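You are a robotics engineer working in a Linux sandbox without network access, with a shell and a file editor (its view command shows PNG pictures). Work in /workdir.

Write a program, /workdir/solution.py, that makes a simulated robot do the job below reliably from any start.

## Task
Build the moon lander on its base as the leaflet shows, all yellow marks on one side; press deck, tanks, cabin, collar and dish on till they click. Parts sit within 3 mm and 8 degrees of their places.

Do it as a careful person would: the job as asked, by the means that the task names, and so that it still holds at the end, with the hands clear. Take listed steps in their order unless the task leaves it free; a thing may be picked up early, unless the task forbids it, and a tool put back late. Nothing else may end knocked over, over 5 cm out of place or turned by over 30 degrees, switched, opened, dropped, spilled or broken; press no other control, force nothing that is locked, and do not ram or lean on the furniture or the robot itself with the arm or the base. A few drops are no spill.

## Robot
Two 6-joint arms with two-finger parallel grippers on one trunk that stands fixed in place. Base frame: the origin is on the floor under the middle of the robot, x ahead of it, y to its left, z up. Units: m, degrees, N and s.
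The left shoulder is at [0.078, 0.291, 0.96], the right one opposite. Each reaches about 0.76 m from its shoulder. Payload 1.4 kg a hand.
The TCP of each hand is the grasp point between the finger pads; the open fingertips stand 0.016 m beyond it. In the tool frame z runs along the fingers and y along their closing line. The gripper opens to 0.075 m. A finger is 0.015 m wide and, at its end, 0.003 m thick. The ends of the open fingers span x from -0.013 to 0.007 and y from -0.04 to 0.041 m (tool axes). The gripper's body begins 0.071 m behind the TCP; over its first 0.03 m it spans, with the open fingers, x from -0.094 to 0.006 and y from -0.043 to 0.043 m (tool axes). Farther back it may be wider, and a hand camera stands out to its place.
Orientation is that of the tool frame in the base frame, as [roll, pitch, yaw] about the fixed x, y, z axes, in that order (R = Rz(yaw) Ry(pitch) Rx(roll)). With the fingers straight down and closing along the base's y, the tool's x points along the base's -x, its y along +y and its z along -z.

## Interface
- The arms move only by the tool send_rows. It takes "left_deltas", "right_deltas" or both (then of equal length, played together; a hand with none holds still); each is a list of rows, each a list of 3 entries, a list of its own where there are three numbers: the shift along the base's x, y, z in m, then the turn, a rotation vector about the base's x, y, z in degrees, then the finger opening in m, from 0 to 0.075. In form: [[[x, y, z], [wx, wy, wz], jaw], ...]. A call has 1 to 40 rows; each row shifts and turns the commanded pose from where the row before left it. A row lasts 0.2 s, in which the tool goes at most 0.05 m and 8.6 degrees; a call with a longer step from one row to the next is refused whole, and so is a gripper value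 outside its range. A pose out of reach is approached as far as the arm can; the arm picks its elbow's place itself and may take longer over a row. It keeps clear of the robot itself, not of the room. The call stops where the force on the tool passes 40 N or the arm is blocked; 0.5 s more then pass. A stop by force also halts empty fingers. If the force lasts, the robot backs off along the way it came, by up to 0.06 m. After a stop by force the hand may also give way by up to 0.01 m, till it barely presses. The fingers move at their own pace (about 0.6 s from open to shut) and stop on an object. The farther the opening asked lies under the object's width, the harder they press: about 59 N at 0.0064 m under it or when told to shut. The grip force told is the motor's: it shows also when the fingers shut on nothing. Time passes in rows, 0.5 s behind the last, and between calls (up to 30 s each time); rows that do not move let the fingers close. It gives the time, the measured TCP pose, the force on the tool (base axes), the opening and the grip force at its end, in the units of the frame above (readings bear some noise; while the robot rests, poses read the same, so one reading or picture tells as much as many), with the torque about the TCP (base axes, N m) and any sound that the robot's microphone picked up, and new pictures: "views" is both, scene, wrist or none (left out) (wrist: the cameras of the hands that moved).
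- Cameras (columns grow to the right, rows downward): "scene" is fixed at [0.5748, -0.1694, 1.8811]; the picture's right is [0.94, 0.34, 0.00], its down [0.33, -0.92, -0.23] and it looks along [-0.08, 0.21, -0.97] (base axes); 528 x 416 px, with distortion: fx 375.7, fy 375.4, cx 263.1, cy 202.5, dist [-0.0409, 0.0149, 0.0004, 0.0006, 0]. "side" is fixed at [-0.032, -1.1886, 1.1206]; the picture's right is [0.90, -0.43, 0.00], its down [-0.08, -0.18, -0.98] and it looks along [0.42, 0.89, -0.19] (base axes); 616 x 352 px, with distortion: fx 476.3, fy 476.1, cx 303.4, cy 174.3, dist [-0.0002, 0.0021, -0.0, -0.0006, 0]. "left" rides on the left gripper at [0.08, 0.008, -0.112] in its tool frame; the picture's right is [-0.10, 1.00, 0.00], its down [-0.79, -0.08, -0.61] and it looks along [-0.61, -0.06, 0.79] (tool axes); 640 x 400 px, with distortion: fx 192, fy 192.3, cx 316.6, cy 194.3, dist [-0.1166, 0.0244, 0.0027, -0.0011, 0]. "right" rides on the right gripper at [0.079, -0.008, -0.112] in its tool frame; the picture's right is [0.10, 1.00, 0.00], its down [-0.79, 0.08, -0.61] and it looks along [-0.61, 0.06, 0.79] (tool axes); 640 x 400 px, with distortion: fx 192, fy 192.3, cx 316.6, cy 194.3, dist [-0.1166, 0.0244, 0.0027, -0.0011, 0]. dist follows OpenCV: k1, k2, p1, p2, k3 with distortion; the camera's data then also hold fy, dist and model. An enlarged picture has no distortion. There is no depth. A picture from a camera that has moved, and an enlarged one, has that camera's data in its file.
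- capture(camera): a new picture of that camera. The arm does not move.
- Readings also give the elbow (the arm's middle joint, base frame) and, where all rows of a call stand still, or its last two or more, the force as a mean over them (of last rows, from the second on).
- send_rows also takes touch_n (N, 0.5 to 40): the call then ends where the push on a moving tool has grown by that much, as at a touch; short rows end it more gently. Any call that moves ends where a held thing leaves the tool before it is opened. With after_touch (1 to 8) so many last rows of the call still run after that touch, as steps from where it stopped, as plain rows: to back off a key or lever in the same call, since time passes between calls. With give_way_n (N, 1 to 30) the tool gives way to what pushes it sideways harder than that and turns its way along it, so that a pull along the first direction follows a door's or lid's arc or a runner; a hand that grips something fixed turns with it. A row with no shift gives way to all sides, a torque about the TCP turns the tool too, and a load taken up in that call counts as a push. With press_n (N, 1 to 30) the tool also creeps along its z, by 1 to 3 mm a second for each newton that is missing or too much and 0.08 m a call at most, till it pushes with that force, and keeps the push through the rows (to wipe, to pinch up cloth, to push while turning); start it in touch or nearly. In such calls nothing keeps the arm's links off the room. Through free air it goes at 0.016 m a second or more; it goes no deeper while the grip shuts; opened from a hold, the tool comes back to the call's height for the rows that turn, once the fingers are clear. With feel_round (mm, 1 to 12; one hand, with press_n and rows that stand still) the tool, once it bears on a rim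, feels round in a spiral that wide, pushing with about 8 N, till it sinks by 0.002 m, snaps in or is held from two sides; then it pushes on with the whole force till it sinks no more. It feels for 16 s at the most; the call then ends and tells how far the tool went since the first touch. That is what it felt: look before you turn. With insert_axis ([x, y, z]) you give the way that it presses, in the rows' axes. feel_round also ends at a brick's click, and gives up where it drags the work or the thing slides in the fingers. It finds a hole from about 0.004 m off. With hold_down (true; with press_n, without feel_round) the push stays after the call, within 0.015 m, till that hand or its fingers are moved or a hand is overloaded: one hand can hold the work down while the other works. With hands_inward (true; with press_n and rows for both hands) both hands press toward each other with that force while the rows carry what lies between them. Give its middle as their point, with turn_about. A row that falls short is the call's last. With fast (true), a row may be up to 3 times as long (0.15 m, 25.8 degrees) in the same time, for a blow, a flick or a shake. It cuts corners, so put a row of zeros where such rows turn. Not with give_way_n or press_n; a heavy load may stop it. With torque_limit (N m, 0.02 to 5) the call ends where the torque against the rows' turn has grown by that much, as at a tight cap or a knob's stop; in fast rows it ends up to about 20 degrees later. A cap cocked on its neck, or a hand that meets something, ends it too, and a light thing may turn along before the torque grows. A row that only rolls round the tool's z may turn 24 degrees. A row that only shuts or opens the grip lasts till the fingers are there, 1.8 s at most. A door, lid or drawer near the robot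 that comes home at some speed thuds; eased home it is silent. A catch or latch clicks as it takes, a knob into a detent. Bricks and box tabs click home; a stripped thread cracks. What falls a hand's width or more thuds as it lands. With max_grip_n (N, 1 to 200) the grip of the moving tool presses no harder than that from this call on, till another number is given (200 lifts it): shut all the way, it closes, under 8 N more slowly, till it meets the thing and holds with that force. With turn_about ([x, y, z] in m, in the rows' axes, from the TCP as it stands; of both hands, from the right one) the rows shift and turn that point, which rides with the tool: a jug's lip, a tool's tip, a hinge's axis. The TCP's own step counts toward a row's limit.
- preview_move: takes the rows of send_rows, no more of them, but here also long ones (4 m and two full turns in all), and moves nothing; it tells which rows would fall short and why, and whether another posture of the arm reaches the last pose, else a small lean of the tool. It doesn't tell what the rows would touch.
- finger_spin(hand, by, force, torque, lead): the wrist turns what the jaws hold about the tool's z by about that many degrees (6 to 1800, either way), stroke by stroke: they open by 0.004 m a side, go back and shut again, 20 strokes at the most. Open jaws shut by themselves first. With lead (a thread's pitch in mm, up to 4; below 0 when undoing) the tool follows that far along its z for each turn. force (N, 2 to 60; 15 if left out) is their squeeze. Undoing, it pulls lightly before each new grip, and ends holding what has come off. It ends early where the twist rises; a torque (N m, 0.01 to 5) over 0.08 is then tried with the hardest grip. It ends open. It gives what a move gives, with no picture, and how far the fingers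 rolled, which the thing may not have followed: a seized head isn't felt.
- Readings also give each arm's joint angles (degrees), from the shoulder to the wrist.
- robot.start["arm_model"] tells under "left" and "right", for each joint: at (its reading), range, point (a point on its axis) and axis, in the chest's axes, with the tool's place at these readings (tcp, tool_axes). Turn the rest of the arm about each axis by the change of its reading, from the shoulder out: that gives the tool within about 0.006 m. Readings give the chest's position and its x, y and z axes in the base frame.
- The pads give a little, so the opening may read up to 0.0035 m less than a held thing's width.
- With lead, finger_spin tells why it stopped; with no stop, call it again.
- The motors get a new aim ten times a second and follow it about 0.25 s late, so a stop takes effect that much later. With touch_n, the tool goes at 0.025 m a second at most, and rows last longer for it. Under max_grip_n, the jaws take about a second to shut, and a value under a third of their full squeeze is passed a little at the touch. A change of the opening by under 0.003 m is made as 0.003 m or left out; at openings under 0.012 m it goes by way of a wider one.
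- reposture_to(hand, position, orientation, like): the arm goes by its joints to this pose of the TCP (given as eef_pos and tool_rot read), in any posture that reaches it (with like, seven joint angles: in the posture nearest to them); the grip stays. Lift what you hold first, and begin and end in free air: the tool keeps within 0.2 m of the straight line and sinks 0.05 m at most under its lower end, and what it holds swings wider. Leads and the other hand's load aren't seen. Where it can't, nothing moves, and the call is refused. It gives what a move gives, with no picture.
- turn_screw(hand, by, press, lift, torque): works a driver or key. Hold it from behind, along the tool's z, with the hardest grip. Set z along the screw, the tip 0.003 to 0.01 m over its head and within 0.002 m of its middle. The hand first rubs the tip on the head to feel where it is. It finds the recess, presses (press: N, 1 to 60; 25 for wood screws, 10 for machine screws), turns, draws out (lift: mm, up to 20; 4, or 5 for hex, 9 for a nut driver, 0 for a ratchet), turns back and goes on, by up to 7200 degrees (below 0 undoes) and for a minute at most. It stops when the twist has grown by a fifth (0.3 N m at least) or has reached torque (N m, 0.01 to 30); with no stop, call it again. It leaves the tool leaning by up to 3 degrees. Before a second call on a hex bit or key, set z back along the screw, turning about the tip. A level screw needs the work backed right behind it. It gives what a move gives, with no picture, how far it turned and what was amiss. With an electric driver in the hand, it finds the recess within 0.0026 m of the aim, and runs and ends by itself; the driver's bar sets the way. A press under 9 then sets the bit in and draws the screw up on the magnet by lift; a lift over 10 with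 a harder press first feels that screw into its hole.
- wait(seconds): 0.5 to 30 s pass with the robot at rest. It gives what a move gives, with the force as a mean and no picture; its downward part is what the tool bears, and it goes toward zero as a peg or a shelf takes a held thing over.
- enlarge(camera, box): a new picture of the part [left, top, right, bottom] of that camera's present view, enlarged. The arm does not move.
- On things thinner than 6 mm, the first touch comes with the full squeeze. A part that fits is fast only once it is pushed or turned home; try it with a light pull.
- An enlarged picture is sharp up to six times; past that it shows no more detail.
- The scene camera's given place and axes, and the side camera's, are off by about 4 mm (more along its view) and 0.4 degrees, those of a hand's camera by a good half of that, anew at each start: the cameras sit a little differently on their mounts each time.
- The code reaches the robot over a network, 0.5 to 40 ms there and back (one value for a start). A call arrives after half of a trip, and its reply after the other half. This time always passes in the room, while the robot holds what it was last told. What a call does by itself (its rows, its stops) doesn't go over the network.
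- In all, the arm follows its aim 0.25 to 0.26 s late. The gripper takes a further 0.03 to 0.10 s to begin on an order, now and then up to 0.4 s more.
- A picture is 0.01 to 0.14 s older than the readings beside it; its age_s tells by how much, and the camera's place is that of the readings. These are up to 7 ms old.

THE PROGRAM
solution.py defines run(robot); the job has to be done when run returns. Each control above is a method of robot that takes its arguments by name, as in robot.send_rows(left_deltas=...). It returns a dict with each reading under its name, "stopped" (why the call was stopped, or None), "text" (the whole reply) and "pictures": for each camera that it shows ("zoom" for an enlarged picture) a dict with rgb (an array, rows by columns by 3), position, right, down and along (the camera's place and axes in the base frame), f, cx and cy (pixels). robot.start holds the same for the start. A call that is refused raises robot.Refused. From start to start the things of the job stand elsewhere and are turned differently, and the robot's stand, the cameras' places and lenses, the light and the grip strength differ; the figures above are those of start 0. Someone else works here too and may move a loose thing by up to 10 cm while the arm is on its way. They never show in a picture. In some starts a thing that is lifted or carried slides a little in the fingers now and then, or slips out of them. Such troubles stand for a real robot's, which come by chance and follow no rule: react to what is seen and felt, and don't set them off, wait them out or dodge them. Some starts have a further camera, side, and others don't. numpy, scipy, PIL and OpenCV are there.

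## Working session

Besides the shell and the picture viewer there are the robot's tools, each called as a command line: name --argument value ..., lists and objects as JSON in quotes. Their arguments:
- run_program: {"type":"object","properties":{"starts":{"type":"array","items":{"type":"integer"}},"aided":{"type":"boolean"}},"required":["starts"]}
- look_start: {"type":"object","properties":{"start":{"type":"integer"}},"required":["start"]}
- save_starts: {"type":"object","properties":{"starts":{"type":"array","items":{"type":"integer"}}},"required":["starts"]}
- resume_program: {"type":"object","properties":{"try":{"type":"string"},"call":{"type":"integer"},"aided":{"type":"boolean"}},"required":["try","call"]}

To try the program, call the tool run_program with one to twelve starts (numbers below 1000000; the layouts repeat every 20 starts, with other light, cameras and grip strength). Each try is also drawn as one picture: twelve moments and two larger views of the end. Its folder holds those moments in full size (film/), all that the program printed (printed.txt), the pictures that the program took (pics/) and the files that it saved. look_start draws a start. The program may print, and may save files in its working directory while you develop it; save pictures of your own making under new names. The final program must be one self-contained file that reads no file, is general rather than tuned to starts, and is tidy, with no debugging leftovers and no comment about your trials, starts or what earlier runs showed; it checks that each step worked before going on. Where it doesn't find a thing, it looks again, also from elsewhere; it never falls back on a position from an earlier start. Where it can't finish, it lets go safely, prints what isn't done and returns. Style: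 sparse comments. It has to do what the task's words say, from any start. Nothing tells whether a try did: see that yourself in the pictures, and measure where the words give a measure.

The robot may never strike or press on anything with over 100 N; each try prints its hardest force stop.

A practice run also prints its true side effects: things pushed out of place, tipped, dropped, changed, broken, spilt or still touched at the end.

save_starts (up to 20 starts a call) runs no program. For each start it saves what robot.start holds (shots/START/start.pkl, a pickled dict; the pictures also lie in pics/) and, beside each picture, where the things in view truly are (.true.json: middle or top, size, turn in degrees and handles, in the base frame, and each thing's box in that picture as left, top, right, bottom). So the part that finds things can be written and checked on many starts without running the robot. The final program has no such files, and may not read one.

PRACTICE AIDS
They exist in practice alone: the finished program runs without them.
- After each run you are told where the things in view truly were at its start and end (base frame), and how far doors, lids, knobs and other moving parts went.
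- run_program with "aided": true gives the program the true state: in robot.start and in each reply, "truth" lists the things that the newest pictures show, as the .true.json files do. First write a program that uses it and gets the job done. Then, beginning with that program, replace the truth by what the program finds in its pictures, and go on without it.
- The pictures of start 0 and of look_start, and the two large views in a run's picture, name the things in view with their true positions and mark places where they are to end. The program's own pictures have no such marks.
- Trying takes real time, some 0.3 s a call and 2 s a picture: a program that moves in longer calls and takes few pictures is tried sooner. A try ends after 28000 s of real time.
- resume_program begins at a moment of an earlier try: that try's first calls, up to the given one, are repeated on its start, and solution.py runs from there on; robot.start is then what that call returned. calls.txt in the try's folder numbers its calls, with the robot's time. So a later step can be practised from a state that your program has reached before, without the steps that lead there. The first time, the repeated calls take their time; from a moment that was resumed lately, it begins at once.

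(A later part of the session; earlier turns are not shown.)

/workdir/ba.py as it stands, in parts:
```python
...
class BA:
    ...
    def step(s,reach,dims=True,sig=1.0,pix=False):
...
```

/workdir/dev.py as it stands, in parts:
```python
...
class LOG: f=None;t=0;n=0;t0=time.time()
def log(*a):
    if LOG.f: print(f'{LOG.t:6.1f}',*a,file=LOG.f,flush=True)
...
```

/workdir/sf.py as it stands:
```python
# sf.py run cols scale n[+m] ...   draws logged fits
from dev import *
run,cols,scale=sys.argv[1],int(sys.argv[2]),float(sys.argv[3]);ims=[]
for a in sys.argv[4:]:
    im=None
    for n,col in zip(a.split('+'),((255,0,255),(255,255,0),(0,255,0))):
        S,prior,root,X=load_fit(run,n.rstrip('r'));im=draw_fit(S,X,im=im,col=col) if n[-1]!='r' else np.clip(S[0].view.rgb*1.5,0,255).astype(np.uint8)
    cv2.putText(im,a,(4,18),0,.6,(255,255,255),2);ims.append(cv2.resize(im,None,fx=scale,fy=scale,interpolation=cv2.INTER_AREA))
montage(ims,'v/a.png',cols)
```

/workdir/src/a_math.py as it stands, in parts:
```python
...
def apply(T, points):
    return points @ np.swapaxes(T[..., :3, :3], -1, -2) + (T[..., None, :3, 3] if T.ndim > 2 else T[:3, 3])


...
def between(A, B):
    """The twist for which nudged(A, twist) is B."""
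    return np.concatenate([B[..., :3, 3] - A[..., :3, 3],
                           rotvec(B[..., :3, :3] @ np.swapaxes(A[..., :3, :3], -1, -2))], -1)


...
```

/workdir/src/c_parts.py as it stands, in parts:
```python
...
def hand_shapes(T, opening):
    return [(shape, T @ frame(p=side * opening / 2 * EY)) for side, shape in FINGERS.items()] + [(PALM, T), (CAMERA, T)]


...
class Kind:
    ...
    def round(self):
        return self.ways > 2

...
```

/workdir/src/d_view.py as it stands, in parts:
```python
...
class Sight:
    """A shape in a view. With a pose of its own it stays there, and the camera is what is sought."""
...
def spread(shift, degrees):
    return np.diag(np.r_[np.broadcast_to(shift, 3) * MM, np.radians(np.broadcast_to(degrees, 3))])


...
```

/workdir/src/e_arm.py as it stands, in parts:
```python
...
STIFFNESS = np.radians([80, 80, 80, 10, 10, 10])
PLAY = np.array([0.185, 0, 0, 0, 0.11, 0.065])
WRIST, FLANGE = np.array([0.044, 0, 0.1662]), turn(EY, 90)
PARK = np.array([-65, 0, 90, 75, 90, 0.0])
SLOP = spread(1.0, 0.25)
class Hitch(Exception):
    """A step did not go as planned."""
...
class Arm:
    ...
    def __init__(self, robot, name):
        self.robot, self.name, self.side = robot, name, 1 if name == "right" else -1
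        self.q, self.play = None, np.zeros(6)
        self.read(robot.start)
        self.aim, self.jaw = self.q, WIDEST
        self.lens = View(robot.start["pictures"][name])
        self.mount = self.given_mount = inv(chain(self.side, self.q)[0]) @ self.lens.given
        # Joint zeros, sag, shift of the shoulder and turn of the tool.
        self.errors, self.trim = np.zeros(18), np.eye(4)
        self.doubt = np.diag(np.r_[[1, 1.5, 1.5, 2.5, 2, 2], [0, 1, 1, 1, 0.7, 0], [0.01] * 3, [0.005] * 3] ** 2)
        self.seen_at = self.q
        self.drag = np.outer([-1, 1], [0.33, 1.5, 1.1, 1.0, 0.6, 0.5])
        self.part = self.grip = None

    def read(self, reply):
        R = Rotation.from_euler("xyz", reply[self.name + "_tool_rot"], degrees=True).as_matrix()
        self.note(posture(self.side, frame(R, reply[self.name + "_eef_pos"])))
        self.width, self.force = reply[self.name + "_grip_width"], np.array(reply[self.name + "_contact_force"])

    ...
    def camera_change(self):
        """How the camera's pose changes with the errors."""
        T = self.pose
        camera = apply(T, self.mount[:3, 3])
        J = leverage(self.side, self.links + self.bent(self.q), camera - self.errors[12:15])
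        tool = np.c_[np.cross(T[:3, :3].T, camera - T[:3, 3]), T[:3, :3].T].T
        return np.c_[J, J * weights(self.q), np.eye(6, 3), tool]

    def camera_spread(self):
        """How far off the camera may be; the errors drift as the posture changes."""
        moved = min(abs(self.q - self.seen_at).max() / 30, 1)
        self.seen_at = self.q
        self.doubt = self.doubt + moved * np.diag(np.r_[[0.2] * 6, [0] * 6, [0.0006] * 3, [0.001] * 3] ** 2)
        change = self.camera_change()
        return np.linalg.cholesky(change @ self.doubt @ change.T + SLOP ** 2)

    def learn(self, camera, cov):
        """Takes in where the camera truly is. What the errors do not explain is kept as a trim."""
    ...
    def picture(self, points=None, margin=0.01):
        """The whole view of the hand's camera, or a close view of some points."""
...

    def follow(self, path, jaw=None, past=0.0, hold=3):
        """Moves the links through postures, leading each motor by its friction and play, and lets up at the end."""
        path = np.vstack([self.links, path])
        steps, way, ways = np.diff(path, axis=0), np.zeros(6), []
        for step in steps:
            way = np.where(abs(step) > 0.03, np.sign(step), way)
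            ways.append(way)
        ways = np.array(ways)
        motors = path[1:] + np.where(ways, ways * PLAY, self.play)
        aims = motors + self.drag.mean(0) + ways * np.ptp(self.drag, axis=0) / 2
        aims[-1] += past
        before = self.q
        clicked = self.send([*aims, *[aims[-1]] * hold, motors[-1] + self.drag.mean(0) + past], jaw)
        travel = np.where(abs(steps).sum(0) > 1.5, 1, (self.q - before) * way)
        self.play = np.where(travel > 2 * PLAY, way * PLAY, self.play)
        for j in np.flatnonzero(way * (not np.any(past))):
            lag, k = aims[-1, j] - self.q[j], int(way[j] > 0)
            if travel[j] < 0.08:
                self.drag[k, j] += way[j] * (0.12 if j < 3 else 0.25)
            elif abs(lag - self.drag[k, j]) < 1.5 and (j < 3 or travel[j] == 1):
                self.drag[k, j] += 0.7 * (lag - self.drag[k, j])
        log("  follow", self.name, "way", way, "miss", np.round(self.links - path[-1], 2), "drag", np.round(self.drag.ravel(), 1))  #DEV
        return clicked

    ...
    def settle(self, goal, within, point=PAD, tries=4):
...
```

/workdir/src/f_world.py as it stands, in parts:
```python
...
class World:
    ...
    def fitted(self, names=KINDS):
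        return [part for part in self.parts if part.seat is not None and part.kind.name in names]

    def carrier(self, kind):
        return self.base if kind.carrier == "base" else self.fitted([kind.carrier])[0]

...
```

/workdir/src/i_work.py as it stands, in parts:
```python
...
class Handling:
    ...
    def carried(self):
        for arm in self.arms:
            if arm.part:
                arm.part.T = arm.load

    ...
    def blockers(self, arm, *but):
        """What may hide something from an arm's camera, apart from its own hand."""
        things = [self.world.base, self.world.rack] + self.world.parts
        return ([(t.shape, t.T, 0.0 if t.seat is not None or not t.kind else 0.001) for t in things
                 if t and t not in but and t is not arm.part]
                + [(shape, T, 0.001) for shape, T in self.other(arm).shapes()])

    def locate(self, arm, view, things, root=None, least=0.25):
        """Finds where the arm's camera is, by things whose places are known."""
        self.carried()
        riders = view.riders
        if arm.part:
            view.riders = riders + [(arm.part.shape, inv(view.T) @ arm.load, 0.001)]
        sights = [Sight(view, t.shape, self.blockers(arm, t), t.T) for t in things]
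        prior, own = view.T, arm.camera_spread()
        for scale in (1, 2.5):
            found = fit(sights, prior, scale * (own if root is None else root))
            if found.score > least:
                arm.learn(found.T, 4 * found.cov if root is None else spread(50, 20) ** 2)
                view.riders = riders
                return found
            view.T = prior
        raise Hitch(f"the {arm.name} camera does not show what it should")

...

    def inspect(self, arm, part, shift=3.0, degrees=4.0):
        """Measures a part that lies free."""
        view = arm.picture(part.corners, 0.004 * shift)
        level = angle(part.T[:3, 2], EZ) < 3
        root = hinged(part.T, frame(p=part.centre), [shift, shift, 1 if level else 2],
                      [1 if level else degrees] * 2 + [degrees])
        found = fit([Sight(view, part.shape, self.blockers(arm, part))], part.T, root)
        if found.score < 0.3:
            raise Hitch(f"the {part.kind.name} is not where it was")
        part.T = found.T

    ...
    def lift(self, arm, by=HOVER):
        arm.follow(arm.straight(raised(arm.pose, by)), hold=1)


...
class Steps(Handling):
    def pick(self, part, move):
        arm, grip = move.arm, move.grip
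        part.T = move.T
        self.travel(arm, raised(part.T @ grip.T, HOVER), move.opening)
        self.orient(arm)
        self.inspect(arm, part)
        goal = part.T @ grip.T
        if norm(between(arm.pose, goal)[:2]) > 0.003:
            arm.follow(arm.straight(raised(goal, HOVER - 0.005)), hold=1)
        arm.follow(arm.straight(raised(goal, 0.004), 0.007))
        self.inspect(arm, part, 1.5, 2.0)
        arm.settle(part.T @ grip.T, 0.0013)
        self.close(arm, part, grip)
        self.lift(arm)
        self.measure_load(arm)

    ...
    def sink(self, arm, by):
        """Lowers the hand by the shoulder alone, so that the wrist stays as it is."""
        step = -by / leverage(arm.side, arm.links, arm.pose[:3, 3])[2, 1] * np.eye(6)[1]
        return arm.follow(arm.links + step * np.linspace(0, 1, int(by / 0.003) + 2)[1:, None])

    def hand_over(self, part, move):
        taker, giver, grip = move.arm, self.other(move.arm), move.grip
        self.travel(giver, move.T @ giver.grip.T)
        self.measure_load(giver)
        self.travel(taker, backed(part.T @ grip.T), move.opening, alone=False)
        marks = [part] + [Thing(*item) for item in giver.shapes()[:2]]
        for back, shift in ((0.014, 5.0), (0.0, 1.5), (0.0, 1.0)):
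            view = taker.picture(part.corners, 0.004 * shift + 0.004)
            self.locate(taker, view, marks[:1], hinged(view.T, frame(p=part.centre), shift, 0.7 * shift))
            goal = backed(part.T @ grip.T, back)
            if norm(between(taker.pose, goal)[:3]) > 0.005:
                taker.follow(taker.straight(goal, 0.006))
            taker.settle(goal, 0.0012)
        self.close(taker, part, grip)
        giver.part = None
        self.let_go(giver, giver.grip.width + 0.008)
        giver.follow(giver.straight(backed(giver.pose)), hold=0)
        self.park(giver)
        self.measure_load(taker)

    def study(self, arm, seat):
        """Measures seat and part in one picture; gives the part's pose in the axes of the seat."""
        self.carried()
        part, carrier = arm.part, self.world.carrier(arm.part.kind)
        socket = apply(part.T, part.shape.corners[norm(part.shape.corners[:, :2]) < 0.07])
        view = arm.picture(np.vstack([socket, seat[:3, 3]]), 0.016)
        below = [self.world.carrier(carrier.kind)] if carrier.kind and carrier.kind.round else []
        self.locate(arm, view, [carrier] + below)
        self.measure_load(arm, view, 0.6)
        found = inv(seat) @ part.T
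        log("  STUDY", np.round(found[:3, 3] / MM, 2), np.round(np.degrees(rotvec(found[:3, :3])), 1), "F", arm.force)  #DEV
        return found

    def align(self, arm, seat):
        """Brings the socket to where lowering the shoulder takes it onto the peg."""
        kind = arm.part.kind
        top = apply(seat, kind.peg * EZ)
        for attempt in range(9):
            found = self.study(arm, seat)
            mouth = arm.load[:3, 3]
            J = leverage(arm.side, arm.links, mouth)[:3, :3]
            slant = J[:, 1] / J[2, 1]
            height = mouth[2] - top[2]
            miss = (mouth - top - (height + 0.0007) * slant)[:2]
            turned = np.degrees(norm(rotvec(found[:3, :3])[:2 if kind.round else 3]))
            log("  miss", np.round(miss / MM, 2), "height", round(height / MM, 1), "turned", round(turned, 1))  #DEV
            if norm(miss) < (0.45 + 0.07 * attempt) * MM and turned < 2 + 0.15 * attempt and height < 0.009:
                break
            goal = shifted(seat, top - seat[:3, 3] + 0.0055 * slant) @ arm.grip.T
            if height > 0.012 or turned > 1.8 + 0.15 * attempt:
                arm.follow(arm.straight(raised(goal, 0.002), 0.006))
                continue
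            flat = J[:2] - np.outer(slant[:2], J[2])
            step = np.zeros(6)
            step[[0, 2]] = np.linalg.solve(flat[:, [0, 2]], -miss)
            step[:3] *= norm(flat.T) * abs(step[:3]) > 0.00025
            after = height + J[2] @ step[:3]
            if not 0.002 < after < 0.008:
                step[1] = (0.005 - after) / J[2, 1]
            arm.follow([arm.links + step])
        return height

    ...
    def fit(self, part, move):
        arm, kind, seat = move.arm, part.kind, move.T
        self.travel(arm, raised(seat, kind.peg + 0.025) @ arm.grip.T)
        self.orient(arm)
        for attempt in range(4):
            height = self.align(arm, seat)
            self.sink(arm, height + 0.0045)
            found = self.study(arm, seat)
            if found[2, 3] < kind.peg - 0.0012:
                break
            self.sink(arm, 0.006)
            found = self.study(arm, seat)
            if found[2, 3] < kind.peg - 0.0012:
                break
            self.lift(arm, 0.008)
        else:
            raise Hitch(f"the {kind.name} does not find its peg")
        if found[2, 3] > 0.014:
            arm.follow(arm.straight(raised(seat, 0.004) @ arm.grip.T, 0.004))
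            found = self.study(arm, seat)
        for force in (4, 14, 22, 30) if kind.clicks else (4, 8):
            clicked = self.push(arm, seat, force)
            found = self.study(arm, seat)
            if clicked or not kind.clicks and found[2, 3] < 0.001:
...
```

run_program --starts '[8]' --aided true

```text
start 8: the program ran to its end; ended at 240 s after 221 calls; force stops 0; side effects: lander deck is still touched; picture: runs/011_start8/film.png
truly, at the start (base frame, m): engine bell middle [0.281, 0.077, 0.766], turned 78.0 degrees; landing leg middle [0.513, -0.228, 0.783], turned -120.0 degrees; landing leg middle [0.386, -0.255, 0.758], turned -79.0 degrees; landing leg middle [0.515, -0.294, 0.783], turned -180.0 degrees; landing leg middle [0.514, -0.384, 0.754], turned -122.0 degrees; solar wing middle [0.417, -0.17, 0.756], turned -80.0 degrees; solar wing middle [0.292, -0.024, 0.756], turned 122.0 degrees; moon rover middle [0.31, -0.278, 0.758], turned -42.0 degrees; descent deck middle [0.485, 0.195, 0.774], turned -90.0 degrees; orange lander tank middle [0.4, 0.376, 0.763], turned -49.0 degrees; orange lander tank middle [0.319, 0.263, 0.763], turned 124.0 degrees; white lander tank middle [0.346, 0.45, 0.754], turned 3.0 degrees; white lander tank middle [0.29, 0.217, 0.763], turned 167.0 degrees; crew cabin middle [0.589, 0.447, 0.763], turned -5.0 degrees; docking collar middle [0.324, -0.356, 0.759], turned 15.0 degrees; dish antenna middle [0.39, -0.396, 0.761], turned -141.0 degrees
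truly, at the end (base frame, m): engine bell middle [0.45, 0.0, 0.79], turned -74.0 degrees; landing leg middle [0.514, -0.228, 0.783], turned -117.0 degrees; landing leg middle [0.386, -0.255, 0.758], turned -79.0 degrees; landing leg middle [0.515, -0.294, 0.783], turned -180.0 degrees; landing leg middle [0.514, -0.384, 0.754], turned -122.0 degrees; solar wing middle [0.417, -0.17, 0.756], turned -80.0 degrees; solar wing middle [0.292, -0.024, 0.756], turned 122.0 degrees; moon rover middle [0.373, 0.0, 0.774], turned -90.0 degrees; descent deck middle [0.45, 0.005, 0.855], turned -90.0 degrees; orange lander tank middle [0.4, 0.376, 0.763], turned -49.0 degrees; orange lander tank middle [0.319, 0.263, 0.763], turned 124.0 degrees; white lander tank middle [0.346, 0.45, 0.754], turned 3.0 degrees; white lander tank middle [0.29, 0.217, 0.763], turned 167.0 degrees; crew cabin middle [0.589, 0.447, 0.763], turned -5.0 degrees; docking collar middle [0.324, -0.356, 0.759], turned 15.0 degrees; dish antenna middle [0.39, -0.396, 0.761], turned -141.0 degrees
```

```bash
cd /workdir; cat > lg.sh <<'EOF'
#!/bin/bash
# lg.sh run [from to] : condensed log
f=$(ls -d /workdir/runs/$1*/out.txt | head -1)
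awk -v a=${2:-0} -v b=${3:-99999} '($1+0>=a && $1+0<=b) || !($1 ~ /^[0-9.]+$/)' $f | sed -E 's/ +/ /g; s/\[ /[/g; s/ \]/]/g; s/\. / /g; s/\.\]/]/g' | cut -c1-${W:-170}
EOF
chmod +x lg.sh; ./lg.sh 011 12 135 | sed -E 's/ drag.*//'
```

```text
 16.3 follow left way [1 1 1 -1 1 1] miss [0.15 0.29 0.69 -0.37 -0.09 -0]
 16.3 fit#19 f-1+f1 cam score 0.67 n 132 strain 2.9 [4.3 -0.1 0.2] [0 0 0]
 16.3 fit#20 mat+base+rack cam score 0.37 n 2589 strain 3.2 [-2.1 -10.7 -2.6] [0.1 -3.5 0.9]
 16.3 route left spare 2.0 rows 20 [0 0] [0 0]
 21.3 follow left way [-1 -1 -1 1 -1 -1] miss [0.26 0.23 -0.31 -0.12 0.18 0.33]
 21.3 route right spare 2.0 rows 20 [0 0] [0 0]
 26.7 follow right way [1 1 1 -1 1 1] miss [-0.23 0.88 0.29 -0.16 -0.18 -0.16]
 26.7 fit#21 f-1+f1 cam score 0.61 n 152 strain 1.4 [1.7 -0.8 -2.3] [0 0 0]
 26.7 fit#22 mat+base+rack cam score 0.46 n 2543 strain 14.4 [11.8 -11.5 0.7] [-5 -0.4 6.4]
 26.7 == bell pick right 0.0 q [58 45 85 51 71 -88]
 26.7 route right spare 2.0 rows 12 [0 0] [0 0]
 33.4 follow right way [1 1 -1 1 -1 -1] miss [-0.04 -0.42 0.29 0.44 0.2 -0.3]
 33.4 fit#23 mat+base+rack cam score 0.57 n 1547 strain 2.2 [3.9 -1.4 -2.3] [-0.6 0.1 -0]
 33.4 fit#24 bell obj score 0.55 n 748 strain 0.1 [-0.1 0 0.1] [0.2 0.1 0.1]
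 34.8 follow right way [1 -1 1 -1 -1 1] miss [-0.14 -0.01 -0.52 0.59 0.13 -0.33]
 37.2 follow right way [0 1 1 -1 0 1] miss [-0.06 -0.24 0.47 -0.46 0.13 -0.25]
 37.2 fit#25 bell obj score 0.51 n 764 strain 2.7 [-2.4 0.4 0.2] [-0 -0 0.2]
 37.2 settle [-3.2 0.7 -3.7] [-0.3 0.3 0.1]
 38.8 follow right way [1 1 -1 0 0 0] miss [-0.1 0.56 -0.87 0.16 0 -0.02]
 38.8 settle [-2.2 -2.3 0.6] [-0 0.1 -0.2]
 40.4 follow right way [1 -1 1 0 0 0] miss [-0.1 0.19 0.29 -0.07 -0.02 0]
 40.4 settle [0.5 2.2 2.4] [0.5 -0.2 -0.2]
 41.9 follow right way [1 -1 -1 0 0 0] miss [0.08 0.25 0.11 0.08 0 0]
 41.9 settle [1.5 1.3 2.2] [0.5 -0.2 -0.4]
 43.5 follow right way [-1 -1 -1 0 0 0] miss [-0.19 -0.45 0.1 -0.01 0 0]
 44.6 closed on 28.5 of 30.2
 46.3 follow right way [0 -1 -1 1 0 0] miss [-0.08 0.29 0.59 -0.1 -0 -0.08]
 46.3 fit#26 bell obj score 0.49 n 646 strain 4.4 [-2.6 1.7 -0] [-0.1 0.1 -1]
 46.3 == bell fit right 0.0 q [38 48 72 46 97 43]
 46.3 route right spare 2.0 rows 19 [0 0] [0 -4]
 55.1 follow right way [-1 1 -1 1 1 1] miss [-0 0.39 -0.43 0.72 0.01 0.15]
 55.1 fit#27 mat+base+rack cam score 0.50 n 2393 strain 2.8 [0.1 -1.7 2.4] [-0.2 -0.3 -0.3]
 55.1 fit#28 base cam score 0.86 n 454 strain 0.9 [0.8 -0.6 0] [0 0.3 0.1]
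 55.1 fit#29 bell obj score 0.54 n 510 strain 0.1 [0.1 0 -0.2] [0 0.1 0]
 55.1 STUDY [-0.56 -5.17 76.1] [-0.5 0.5 -0.5] F [-1 -1.5 -1.6]
 55.1 miss [-5.62 -9.06] height 26.0 turned 0.7
 57.7 follow right way [1 1 1 -1 0 0] miss [0.14 -0.11 -0.81 0.36 0.1 0.03]
 57.7 fit#30 base cam score 0.89 n 450 strain 2.7 [-1.3 1.2 0.4] [0 0 0.3]
 57.7 fit#31 bell obj score 0.53 n 524 strain 0.0 [-0 -0 0] [0 0 0]
 57.7 STUDY [1.11 5.09 62.4] [0.3 -0.5 0.4] F [1 0.4 0.8]
 57.7 miss [-1.61 2.98] height 12.3 turned 0.6
 59.6 follow right way [-1 1 1 -1 0 0] miss [0 -0.08 0.23 -0.18 0.04 -0.03]
 59.6 fit#32 base cam score 0.88 n 433 strain 4.5 [1.7 -1.6 0.1] [0 -0 -0.3]
 59.6 fit#33 bell obj score 0.54 n 541 strain 0.0 [-0 0 0] [0 0 0.2]
 59.6 STUDY [3.23 -1.91 57.34] [0 -0.1 -0.2] F [-2 -1.4 -1.1]
 59.6 miss [1.5 -3.24] height 7.2 turned 0.1
 61.3 follow right way [1 1 -1 0 0 0] miss [0.14 -0.28 -0.03 0.19 0.02 0.05]
 61.3 fit#34 base cam score 0.88 n 434 strain 4.1 [-1.5 1.4 0] [0 0.1 0.3]
 61.3 fit#35 bell obj score 0.53 n 545 strain 0.0 [0 -0 -0] [-0 -0 0.1]
 61.3 STUDY [-1.4 3.66 57.33] [0 -0.1 0.7] F [-0.2 -0.6 0.6]
 61.3 miss [-3.14 2.3] height 7.2 turned 0.1
 63.0 follow right way [-1 1 -1 0 0 0] miss [-0.18 -0.08 -0.23 -0.08 0 0]
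 63.0 fit#36 base cam score 0.89 n 443 strain 5.7 [1.8 -1.7 0.1] [-0 -0 -0.4]
 63.0 fit#37 bell obj score 0.54 n 531 strain 0.0 [0 0 -0] [0 0 0]
 63.0 STUDY [5.26 -1.75 56.7] [0.2 -0.3 -0.2] F [-0.9 -0.6 0.8]
 63.0 miss [3.67 -2.96] height 6.6 turned 0.4
 64.8 follow right way [1 0 1 0 0 0] miss [-0.08 0.18 -0.64 0.2 0 0]
 64.8 fit#38 base cam score 0.88 n 438 strain 7.3 [-2.1 1.7 0.1] [0 0.1 0.4]
 64.8 fit#39 bell obj score 0.53 n 531 strain 0.0 [0 0 -0] [0 -0 -0.1]
 64.8 STUDY [0.81 4.11 56.73] [0.3 -0.3 0.5] F [0.2 0.8 0.3]
 64.8 miss [-0.8 2.87] height 6.6 turned 0.4
 66.5 follow right way [-1 0 1 0 0 0] miss [-0.01 0.08 0.21 0.17 0 0]
 66.5 fit#40 base cam score 0.88 n 416 strain 6.2 [1.7 -1.7 -0.4] [-0.1 -0 -0.4]
 66.5 fit#41 bell obj score 0.53 n 556 strain 0.0 [-0 0 0] [0 0 0.2]
 66.5 STUDY [1.4 -3.04 53.26] [-0.2 0.2 -0] F [-0.1 0.1 -0.4]
 66.5 miss [0.53 -3.71] height 3.2 turned 0.3
 68.2 follow right way [1 0 -1 0 0 0] miss [0.01 0.09 0.2 0.19 0 0]
 68.2 fit#42 base cam score 0.87 n 426 strain 6.3 [-1.6 1.8 0.3] [0.1 0 0.4]
 68.2 fit#43 bell obj score 0.53 n 556 strain 0.0 [0 0 -0] [0 -0 0.3]
 68.2 STUDY [-2.55 2.12 53.29] [-0.1 0.3 1.1] F [-0.3 -0.3 -0.8]
 68.2 miss [-3.43 1.43] height 3.2 turned 0.3
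 69.9 follow right way [-1 0 -1 0 0 0] miss [-0.05 0.18 0.06 0.24 0 0]
 69.9 fit#44 base cam score 0.88 n 414 strain 4.6 [1.4 -1.5 -0.3] [-0 -0.1 -0.3]
 69.9 fit#45 bell obj score 0.53 n 554 strain 0.0 [-0 -0 0] [-0 0 -0]
 69.9 STUDY [1.34 -2.92 53.27] [-0.2 0.2 0.3] F [-0.6 -0.5 0]
 69.9 miss [0.47 -3.6] height 3.2 turned 0.3
 71.7 follow right way [1 0 -1 0 0 0] miss [0.11 0.03 -0.19 0.01 0 0]
 73.6 follow right way [0 1 0 0 0 0] miss [0.03 -0.32 0.09 -0.02 0 0]
 73.6 fit#46 base cam score 0.87 n 419 strain 2.2 [-1 1 0.2] [0 0 0.2]
 73.6 fit#47 bell obj score 0.53 n 561 strain 0.0 [-0 -0 -0] [0 0 0.1]
 73.6 STUDY [-1.35 2.71 50.82] [-0.2 0.3 1.1] F [-0.6 -0.3 0.3]
 75.7 follow right way [0 1 0 0 0 0] miss [0 0.63 -0.16 0.1 0.11 0]
 75.7 fit#48 base cam score 0.85 n 337 strain 0.2 [0.2 0.2 -0] [-0.1 0.1 -0]
 75.7 fit#49 bell obj score 0.52 n 595 strain 0.0 [-0 -0 0.1] [-0 -0 0]
 75.7 STUDY [-3.61 0.45 40.49] [-1.1 1.3 1.1] F [-0.6 -0.9 -1.6]
 79.2 follow right way [-1 1 1 -1 0 1] miss [0.35 -3.01 -1.16 3.65 -0.05 -0.49]
 79.2 fit#50 base cam score 0.85 n 303 strain 2.8 [0.1 -0.7 2.1] [0.1 -0 -0]
 79.2 fit#51 bell obj score 0.51 n 595 strain 0.0 [0 -0 -0] [-0 -0 0.1]
 79.2 STUDY [-3.53 0.05 34.58] [0.4 -0.5 0.9] F [-1.5 -0.9 11.1]
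 81.4 pushed 4 clicked False F [-3.8 -4 5.5]
 81.4 fit#52 base cam score 0.84 n 210 strain 11.4 [-0.8 -0.4 -2.2] [0.1 -0.8 -0]
 81.4 fit#53 bell obj score 0.44 n 570 strain 0.1 [0.3 0 0] [0.1 -0.6 0.2]
 81.4 STUDY [-1.43 -0.35 0.18] [-1.3 0.1 1] F [-3.8 -4 5.5]
 86.8 follow right way [0 -1 -1 1 0 0] miss [0.01 0.59 0.25 -0.57 0 0.02]
 86.8 fit#54 bell obj score 0.46 n 728 strain 2.1 [-0 0.3 2] [0.2 -1.1 -0.1]
 86.8 == rover pick right 0.3 q [-2 10 149 5 70 -41]
 86.8 route right spare 2.0 rows 21 [0 0] [0 0]
 92.5 follow right way [-1 -1 1 -1 -1 -1] miss [0.39 -1.08 1.09 -0.54 0.35 0.31]
 92.5 fit#55 mat+base+rack cam score 0.50 n 1341 strain 4.1 [0.8 2.6 -2.4] [0.7 -0.3 -0.2]
 92.5 fit#56 rover obj score 0.79 n 396 strain 0.2 [-0.3 0.3 0.2] [0.2 -0.3 0.1]
 93.9 follow right way [-1 1 -1 -1 -1 -1] miss [-0.1 0.24 0.4 -0.04 -0.05 -0.11]
 96.1 follow right way [0 1 1 -1 0 0] miss [-0.08 0.01 0.32 0.09 -0.13 -0.13]
 96.1 fit#57 rover obj score 0.70 n 396 strain 0.4 [-0 0.7 0.2] [0.2 -0.3 0.1]
 96.1 settle [2.1 0.6 -2.6] [0.1 -0.6 0]
 97.7 follow right way [1 1 1 -1 0 0] miss [0.12 -0.07 0.36 0.05 0 0]
 97.7 settle [2.9 -0.6 0.9] [0.1 -0.3 -0.2]
 99.3 follow right way [-1 1 -1 0 0 0] miss [0.04 0.12 0.39 -0.1 0 0.03]
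 99.3 settle [3.1 -0.3 1.6] [0.1 -0.4 -0.1]
 100.8 follow right way [0 -1 -1 0 0 0] miss [-0.12 -0.33 0.05 0.03 -0.01 0]
 100.8 settle [-0.6 0.3 -1.1] [0.1 0.3 -0]
 102.0 closed on 33.1 of 34.0
 103.7 follow right way [0 -1 -1 1 0 0] miss [-0.11 -0.14 0.13 -0.6 -0.01 -0.03]
 103.7 fit#58 rover obj score 0.73 n 352 strain 0.2 [-0.2 -0.5 0.1] [0.1 0.1 -0.1]
 103.7 == rover fit right 0.0 q [46 36 102 24 104 51]
 103.7 route right spare 2.0 rows 15 [0 -4] [0 0]
 108.2 follow right way [1 1 -1 1 1 1] miss [-0.08 -0.37 0.1 0.31 -0.06 -0.57]
 108.2 fit#59 mat+base+rack cam score 0.48 n 2867 strain 2.8 [-0.9 0.1 -2] [-0.5 0.2 0.5]
 108.2 fit#60 base cam score 0.58 n 411 strain 0.9 [-0.4 -0.8 -0.2] [0.2 0 -0]
 108.2 fit#61 rover obj score 0.73 n 334 strain 0.1 [-0 0 0.1] [0 -0.5 0]
 108.2 STUDY [1.86 -2.27 30.52] [0.2 -0.5 0.9] F [-1.2 -0.3 0.5]
 108.2 miss [-9.36 -9.18] height 24.4 turned 1.1
 110.5 follow right way [-1 1 -1 -1 -1 1] miss [-0.4 -0.04 -0.08 -0.06 -0.43 0.09]
 110.5 fit#62 base cam score 0.64 n 206 strain 16.7 [4.2 -1.1 -0.4] [-0.1 -0.2 -0.7]
 110.5 fit#63 rover obj score 0.71 n 340 strain 0.1 [-0.2 0 0.2] [0 -0 0]
 110.5 STUDY [1.8 7.75 14.43] [0.2 0.4 -1.1] F [0.4 -1.5 0.3]
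 110.5 miss [4.98 -4.57] height 8.3 turned 1.2
 112.2 follow right way [1 0 1 0 0 0] miss [-0.1 -0 0.06 0.07 0 0]
 112.2 fit#64 base cam score 0.60 n 278 strain 6.3 [-1.9 0.9 0.1] [0 0.1 0.6]
 112.2 fit#65 rover obj score 0.70 n 340 strain 0.1 [0.1 -0.1 -0.2] [-0.1 0.1 -0]
 112.2 STUDY [-3.36 0.56 13.04] [-0.2 0.2 0.2] F [-0.7 -1.4 -0.2]
 112.2 miss [-1.79 0.93] height 6.9 turned 0.4
 113.9 follow right way [-1 0 -1 0 0 0] miss [-0.2 0.06 0.05 0.02 0 0]
 113.9 fit#66 base cam score 0.65 n 234 strain 6.1 [1.9 -1.3 -0.4] [-0 -0.2 -0.4]
 113.9 fit#67 rover obj score 0.70 n 341 strain 0.0 [0 -0 -0] [-0 -0.1 -0.1]
 113.9 STUDY [1.44 5.2 13.03] [0 0.1 -0.7] F [-2 -1.3 -0.2]
 113.9 miss [2.84 -3.83] height 6.9 turned 0.7
 115.7 follow right way [1 0 -1 0 0 0] miss [0.08 0.05 -0.06 0.12 0 0]
 115.7 fit#68 base cam score 0.60 n 271 strain 5.5 [-1.6 1.2 0.2] [0 0.2 0.4]
 115.7 fit#69 rover obj score 0.70 n 342 strain 0.0 [-0 0.1 0] [0.1 0.1 0.1]
 115.7 STUDY [-4.71 -0.34 13.13] [-0.2 0.2 0.5] F [-0.7 -1.5 0.2]
 115.7 miss [-2.72 2.24] height 7.0 turned 0.6
 117.4 follow right way [-1 0 -1 0 0 0] miss [-0.03 0.12 -0.19 0.09 0 0]
 117.4 fit#70 base cam score 0.52 n 259 strain 2.8 [0.1 -1.6 0.5] [0.1 0.1 -0.2]
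 117.4 fit#71 rover obj score 0.71 n 341 strain 0.0 [0 -0.1 -0] [-0.1 -0.1 -0.2]
 117.4 STUDY [-0.77 2.76 13.68] [-0.2 0.3 -0.3] F [0.7 -0.9 -0.2]
 117.4 miss [0.21 -1.83] height 7.6 turned 0.5
 119.1 follow right way [1 1 -1 0 0 0] miss [-0.02 0.31 -0.12 0.06 0 0]
 119.1 fit#72 base cam score 0.63 n 211 strain 2.2 [0.4 1.1 0.2] [0 0.1 0.3]
 119.1 fit#73 rover obj score 0.69 n 344 strain 0.0 [-0 0.1 -0] [0.1 0.3 0.1]
 119.1 STUDY [-2.89 1.59 9.24] [-0.9 0 0.2] F [-1.8 -1 -0.6]
 119.1 miss [0.38 1.65] height 3.1 turned 0.9
 120.8 follow right way [-1 -1 1 0 0 0] miss [0.02 0.43 0.04 0.04 0 0]
 120.8 fit#74 base cam score 0.63 n 221 strain 2.4 [0.7 -1.1 -0.3] [-0 -0.1 -0.3]
 120.8 fit#75 rover obj score 0.70 n 344 strain 0.0 [-0 0 0] [0 0 0]
 120.8 STUDY [1.21 1.21 7.95] [-1 -0.3 -0.1] F [0.2 -0.2 -0.4]
 120.8 miss [0.4 -2.04] height 1.8 turned 1.1
 122.5 follow right way [1 0 -1 0 0 0] miss [-0.07 0.1 0.11 0.03 0 0]
 122.5 fit#76 base cam score 0.60 n 233 strain 2.4 [-0.8 1 0.2] [-0 0.1 0.3]
 122.5 fit#77 rover obj score 0.70 n 344 strain 0.0 [0 0 -0] [0.1 -0 0.1]
 122.5 STUDY [-1.33 -0.47 7.64] [-1.1 -0.2 0.4] F [-0.6 -0.4 -0.4]
 122.5 miss [-1.18 0.59] height 1.5 turned 1.2
 124.3 follow right way [-1 -1 -1 0 0 0] miss [0.05 0.47 -0.02 0.09 0 0]
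 126.2 follow right way [0 1 0 0 0 0] miss [-0.06 -0.6 0.13 -0.32 -0.07 -0.02]
 126.2 fit#78 base cam score 0.62 n 226 strain 2.3 [0.6 -0.6 0.4] [0.1 -0.3 -0.2]
 126.2 fit#79 rover obj score 0.70 n 346 strain 0.0 [-0 0 0] [0 0 0.1]
 126.2 STUDY [0.56 1.34 6.51] [-1 -0.1 0.1] F [-1.6 -1.9 1]
 128.3 follow right way [0 1 0 0 0 0] miss [0 -0.11 -0.11 -0.29 -0.12 0]
 128.3 fit#80 base cam score 0.57 n 276 strain 4.6 [-1.9 0.2 1.2] [0.1 -0.1 0.1]
 128.3 fit#81 rover obj score 0.69 n 347 strain 0.0 [0 0 0] [0.1 -0 0.1]
 128.3 STUDY [-0.13 -0.83 3.34] [-1.1 -0 0.3] F [-1.1 -0.5 0.6]
 130.4 pushed 4 clicked False F [-2.1 -1.5 7.5]
 130.4 fit#82 base cam score 0.52 n 286 strain 4.8 [-0.7 0.3 1.9] [0.1 -0.3 0]
 130.4 fit#83 rover obj score 0.68 n 347 strain 0.0 [-0 -0 0] [0 -0 -0]
 130.4 STUDY [-0.39 -1.86 3.98] [-1.1 0 0.3] F [-2.1 -1.5 7.5]
 133.0 pushed 8 clicked False F [-0.8 -0.8 12.4]
 133.0 fit#84 base cam score 0.63 n 285 strain 21.1 [-3.1 -1.9 2.8] [-0.2 -0.4 -0.2]
 133.0 fit#85 rover obj score 0.68 n 347 strain 0.0 [0 0 0] [0 -0 0.1]
 133.0 STUDY [2.09 -4.07 6.61] [-0.9 -0.4 0.2] F [-0.8 -0.8 12.4]
 File "solution.py", line 29, in run
 getattr(B,m.verb.replace(' ','_'))(part,m)
 ~~~~~~~~~~~~~~~~~~~~~~~~~~~~~~~~~~^^^^^^^^
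 File "/workdir/src/i_work.py", line 274, in fit
 raise Hitch(f"the {kind.name} does not find its peg")
dev.Hitch: the deck does not find its peg
```

```bash
cd /workdir; ./lg.sh 011 135 200 | sed -E 's/ drag.*//' | grep -v "obj score\|STUDY\|route" | head -64; python sf.py 011 3 0.7 32+33 66+67 84+85 96+97 110+111 19
```

```text
 138.1 follow right way [0 -1 -1 1 0 0] miss [0.02 0.59 0.45 -0.52 0.01 0.01]
 138.1 == deck pick left 0.0 q [13 44 89 35 92 13]
 144.0 follow right way [-1 -1 -1 1 -1 -1] miss [0.4 -0.7 0.39 -0.49 0.17 0.27]
 149.0 follow left way [1 1 -1 -1 1 1] miss [0.15 0.06 0.42 -0.01 -0.2 -0.03]
 149.0 fit#87 mat+base+rack cam score 0.51 n 1675 strain 0.5 [-0.3 -1.6 -0.3] [-0 0 -0]
 150.4 follow left way [-1 -1 1 -1 1 -1] miss [-0.11 0.11 -0.63 0.48 0.07 -0.05]
 152.6 follow left way [0 1 1 -1 0 0] miss [-0.11 0.06 0.13 -0.22 0.09 -0.05]
 152.6 settle [-0.6 -4 -3.4] [-0.1 0.1 -0.4]
 154.3 follow left way [1 1 -1 0 0 0] miss [-0.29 -0.05 -0.13 0 0 0]
 154.3 settle [-1.5 -2 -1] [-0.1 -0 -0.2]
 155.8 follow left way [1 0 1 0 0 0] miss [-0.21 0.04 -0.1 0.02 0 -0.02]
 155.8 settle [-0.9 -1.4 -0.5] [-0.2 -0.1 -0.1]
 157.3 follow left way [1 0 1 0 0 0] miss [0.03 -0.06 0.07 -0.08 0 0]
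 157.3 settle [-0.1 0.3 -0.4] [-0.2 -0.1 0.1]
 158.5 closed on 33.4 of 33.8
 160.2 follow left way [0 -1 -1 1 0 0] miss [-0 0.18 0.21 0.13 0.09 -0]
 160.2 == deck fit left 0.0 q [37 53 58 59 98 35]
 164.4 follow left way [1 1 -1 1 1 1] miss [0.21 0.29 -0.17 0.22 -0.01 -0.1]
 164.4 fit#91 mat+base+rack cam score 0.39 n 2349 strain 1.7 [0.7 -0.9 -1.8] [0.3 -0.4 -0]
 164.4 fit#92 base cam score 0.95 n 171 strain 0.3 [0.1 -0.2 -0.4] [-0 0.2 -0]
 164.4 miss [-4.64 1.51] height 21.3 turned 0.7
 166.7 follow left way [-1 -1 1 -1 -1 1] miss [-0.02 0.33 0.17 0.26 -0 0.01]
 166.7 fit#94 base cam score 0.91 n 183 strain 1.0 [0.2 0.6 0.3] [0.1 0.1 0.2]
 166.7 miss [-2.06 2.88] height 3.6 turned 1.0
 168.5 follow left way [1 0 -1 0 0 0] miss [-0.13 -0.11 -0.29 -0.12 0 0]
 168.5 fit#96 base cam score 0.95 n 180 strain 0.1 [0 -0.2 0] [-0 0.1 0]
 168.5 miss [2.04 -0.66] height 9.7 turned 0.5
 170.2 follow left way [1 0 1 0 0 0] miss [-0.04 0.01 -0.1 0.1 0 0]
 170.2 fit#98 base cam score 0.94 n 181 strain 0.0 [0 -0.1 0] [-0 0 -0]
 170.2 miss [-0.08 0.1] height 7.2 turned 0.3
 172.5 follow left way [0 1 0 0 0 0] miss [0 -0.8 0.07 -0.04 0 0]
 172.5 fit#100 base cam score 0.95 n 186 strain 0.2 [0 -0 0.5] [-0 -0 -0]
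 174.7 follow left way [0 1 0 0 0 0] miss [0 -0.72 -0.05 -0 0 0]
 174.7 fit#102 base cam score 0.95 n 186 strain 0.0 [0 0 0.2] [0 -0 -0]
 176.0 follow left way [0 -1 -1 1 0 0] miss [-0 -0.05 -0.03 0.05 0 -0.02]
 176.0 fit#104 base cam score 0.95 n 181 strain 0.1 [-0 0 -0.4] [0 0.1 0]
 176.0 miss [-2.12 1.48] height 9.9 turned 1.1
 177.7 follow left way [0 1 -1 0 0 0] miss [0 0.8 -0.65 0.83 -0.06 0]
 177.7 fit#106 base cam score 0.95 n 185 strain 0.0 [0 -0 -0.1] [-0 0 0]
 177.7 miss [-1.68 0.5] height 0.8 turned 2.5
 179.7 follow left way [0 -1 1 -1 1 -1] miss [-0.05 0.19 -0.29 0.33 0.18 -0.24]
 179.7 fit#108 base cam score 0.95 n 181 strain 0.3 [0 0.5 -0.1] [0.1 -0 -0]
 179.7 miss [-0.11 2.46] height 6.8 turned 0.6
 181.4 follow left way [1 1 -1 0 0 0] miss [0.01 0.24 0.47 0.01 0 -0.05]
 181.4 fit#110 base cam score 0.95 n 187 strain 0.2 [-0 -0.3 -0] [-0 -0 -0.1]
 181.4 miss [-1.55 0.47] height 0.7 turned 1.4
 183.2 follow left way [-1 0 -1 0 0 0] miss [0.06 -0.09 0.51 -0.09 0 -0.02]
 183.2 fit#112 base cam score 0.93 n 187 strain 0.0 [0 -0 -0.1] [0 -0 0]
 183.2 miss [-1.55 0.5] height 0.7 turned 1.4
 184.9 follow left way [-1 0 -1 0 0 0] miss [-0.01 0.01 -0.27 0.12 0 0]
 184.9 fit#114 base cam score 0.94 n 182 strain 1.2 [0.1 0.7 0.3] [0.1 -0 0.2]
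 184.9 miss [0.66 1.18] height 3.8 turned 1.0
 186.6 follow left way [1 0 0 0 0 0] miss [0.07 -0.12 0.17 -0.1 0 0]
 186.6 fit#116 base cam score 0.94 n 186 strain 1.4 [-0.1 -0.8 -0.3] [-0.2 0 -0.2]
 186.6 miss [-0.82 -2.23] height 3.8 turned 1.1
 188.3 follow left way [-1 0 1 0 0 0] miss [0.1 -0.32 0.98 -0.42 -0.01 0]
 188.3 fit#118 base cam score 0.92 n 188 strain 0.1 [0 0.1 0.3] [0 0 0.1]
 188.3 miss [-1.36 0.19] height 0.6 turned 1.3
 190.1 follow left way [-1 0 -1 0 0 0] miss [0.07 -0.22 0.58 -0.06 -0.06 0]
 190.1 fit#120 base cam score 0.93 n 188 strain 0.0 [0 0.1 -0] [0 0 0]
 190.1 miss [-1.4 0.22] height 0.6 turned 1.3
 191.8 follow left way [-1 0 -1 0 0 0] miss [0 -0.3 0.62 -0.14 -0.02 0]
 193.5 follow left way [0 1 0 0 0 0] miss [0 -0.64 0.09 -0.01 0 0]
 193.5 fit#122 base cam score 0.94 n 187 strain 0.1 [0 -0.1 0.3] [-0 0 0]
```

View /workdir/v/a.png

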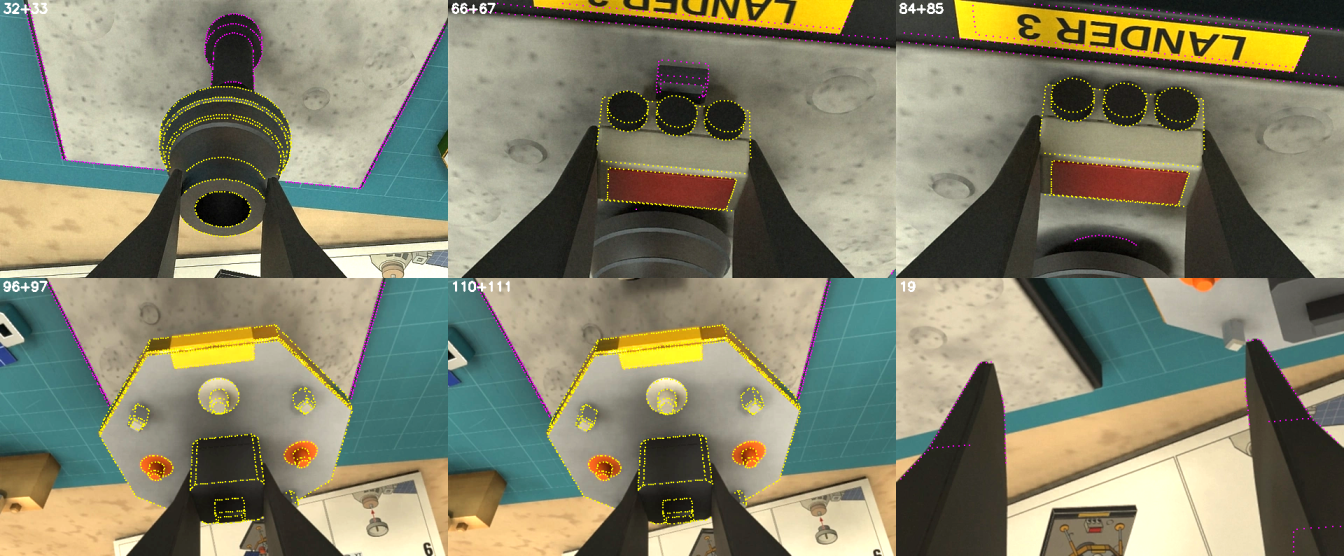

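```bash
cd /workdir; python - <<'EOF'
p='/workdir/src/e_arm.py';s=open(p).read()
s=s.replace("PLAY = np.array([0.185, 0, 0, 0, 0.11, 0.065])\n","")
s=s.replace("self.q, self.play = None, np.zeros(6)","self.q, self.play, self.slack = None, np.zeros(6), np.zeros(6)")
s=s.replace("PLAY","self.slack")
s=s.replace('''        log("  follow", self.name, "way", way, "miss", np.round(self.links - path[-1], 2), "drag", np.round(self.drag.ravel(), 1))  #DEV
''','''        log_follow(self, before, way, aims[-1], motors[-1], len(aims), hold)  #DEV
''')
s=s.replace('''    def follow(self, path, jaw=None, past=0.0, hold=3):''','''    def follow(self, path, jaw=None, hold=3):''').replace("        aims[-1] += past\n","").replace(" + self.drag.mean(0) + past]"," + self.drag.mean(0)]").replace("np.flatnonzero(way * (not np.any(past)))","np.flatnonzero(way * hold)")
open(p,'w').write(s)
p='/workdir/dev.py';s=open(p).read()
s+='''
def log_follow(arm,before,way,aim,motor,n,hold):
    if LOG.f:
        with open('moves.txt','a') as f: print(LOG.t,arm.side,n,hold,*np.r_[before,way,aim,motor,arm.q].round(3),file=f)
        log('  follow',arm.name,'step',np.round(motor-before,2),'miss',np.round(arm.q-motor,2))
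'''
open(p,'w').write(s)
p='/workdir/src/i_work.py';s=open(p).read()
a=s.index("    def locate(");b=s.index("    def inspect(")
s=s[:a]+'''    def locate(self, arm, marks, root=None, least=0.25):
        """Finds where the arm's camera is; marks pairs its views with things whose places are known."""
        self.carried()
        prior, own, sights = arm.pose @ arm.mount, arm.camera_spread(), []
        for view, things in marks:
            view = copy.copy(view)
            if arm.part:
                view.riders = view.riders + [(arm.part.shape, inv(prior) @ arm.load, 0.001)]
            sights += [Sight(view, t.shape, self.blockers(arm, t), t.T) for t in things]
        for scale in (1, 2.5):
            found = fit(sights, prior, scale * (own if root is None else root))
            if found.score > least:
                arm.learn(found.T, 4 * found.cov if root is None else spread(50, 20) ** 2)
                for view, _ in marks:
                    view.T = found.T
                return found.T
        raise Hitch(f"the {arm.name} camera does not show what it should")

    def orient(self, arm):
        return self.locate(arm, [(arm.picture(), self.world.fixtures + self.world.fitted(["deck"]))])

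    def calibrate(self, arm):
        """Finds how the camera sits on the hand, by the fingers, and the play of the joints that bear no weight."""
        tips = np.array([[0, y * arm.width / 2, z] for y in (-1, 1) for z in (0.016, -0.02)])
        view = arm.picture(apply(arm.pose, tips), 0.012)
        view.riders = []
        sights = [Sight(view, shape, [], T) for shape, T in hand_shapes(np.eye(4), arm.width)[:2]]
        found = fit(sights, arm.mount, spread(2.5, 0)[:, :3])
        if found.score > 0.35:
            arm.mount = found.T
        self.orient(arm)
        sway, changes = np.array([1.6, 0, 0, 0, 2.5, 0]), []
        for way in (1, -1, 1):
            arm.follow([arm.links + way * sway])
            expected, change = arm.pose @ arm.mount, arm.camera_change()[:, [0, 4]]
            twist = between(expected, self.orient(arm))
            changes.append(-way * np.linalg.lstsq(np.linalg.solve(SLOP, change), np.linalg.solve(SLOP, twist))[0] / 2)
        arm.slack[[0, 4]] = np.mean(changes[1:], 0).clip(0, 0.5)
        arm.play = arm.slack.copy()
        arm.errors[:6] += arm.slack
        log("  PLAY", arm.name, np.round(changes[1:], 3).ravel())  #DEV

'''+s[b:]
s=s.replace("self.locate(taker, view, marks[:1], hinged","self.locate(taker, [(view, marks[:1])], hinged")
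s=s.replace('''        self.locate(arm, view, [carrier] + below)
''','''        marks = [(view, [carrier] + below)]
        if not carrier.kind:
            marks.append((arm.picture(), self.world.fixtures))
        self.locate(arm, marks)
''')
s=s.replace("arm.settle(part.T @ grip.T, 0.0013)","arm.settle(part.T @ grip.T, 0.002)")
s=s.replace("and height < 0.009:","and height < 0.012:").replace("0.0055 * slant","0.007 * slant").replace("if height > 0.012 or","if height > 0.016 or")
s=s.replace('''            if not 0.002 < after < 0.008:
                step[1] = (0.005 - after) / J[2, 1]''','''            if not 0.0025 < after < 0.011:
                step[1] = (0.007 - after) / J[2, 1]''')
s=s.replace("            self.lift(arm, 0.008)\n","            self.sink(arm, -0.012)\n").replace("int(by / 0.003)","int(abs(by) / 0.003)")
s=s.replace("self.sink(arm, height + 0.0045)","self.sink(arm, height + 0.006)")
open(p,'w').write(s)
p='/workdir/src/d_view.py';s=open(p).read()
open(p,'w').write(s)
EOF
cat > al.sh <<'EOF'
#!/bin/bash
# al.sh run [from to]: one line per alignment step
/workdir/lg.sh "$@" | awk '/==|REPLY|pushed|closed|PLAY|NO PLAN|Hitch|Error|NOTE|cpu/{if(s)print s; s=""; print; next} /STUDY/{sub(/.*STUDY /,""); sub(/ F.*/,""); st=$0; if(p)s=s" | "p; p="S"st; next} / miss .* height/{sub(/.* miss /,""); sub(/ height /," h"); sub(/ turned /," t"); s=s" | "$0; p=""; next} {if(p){s=s" | "p;p=""}} END{print s}' | cut -c1-${WW:-900}
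EOF
chmod +x al.sh
```

```text
(no output)
```

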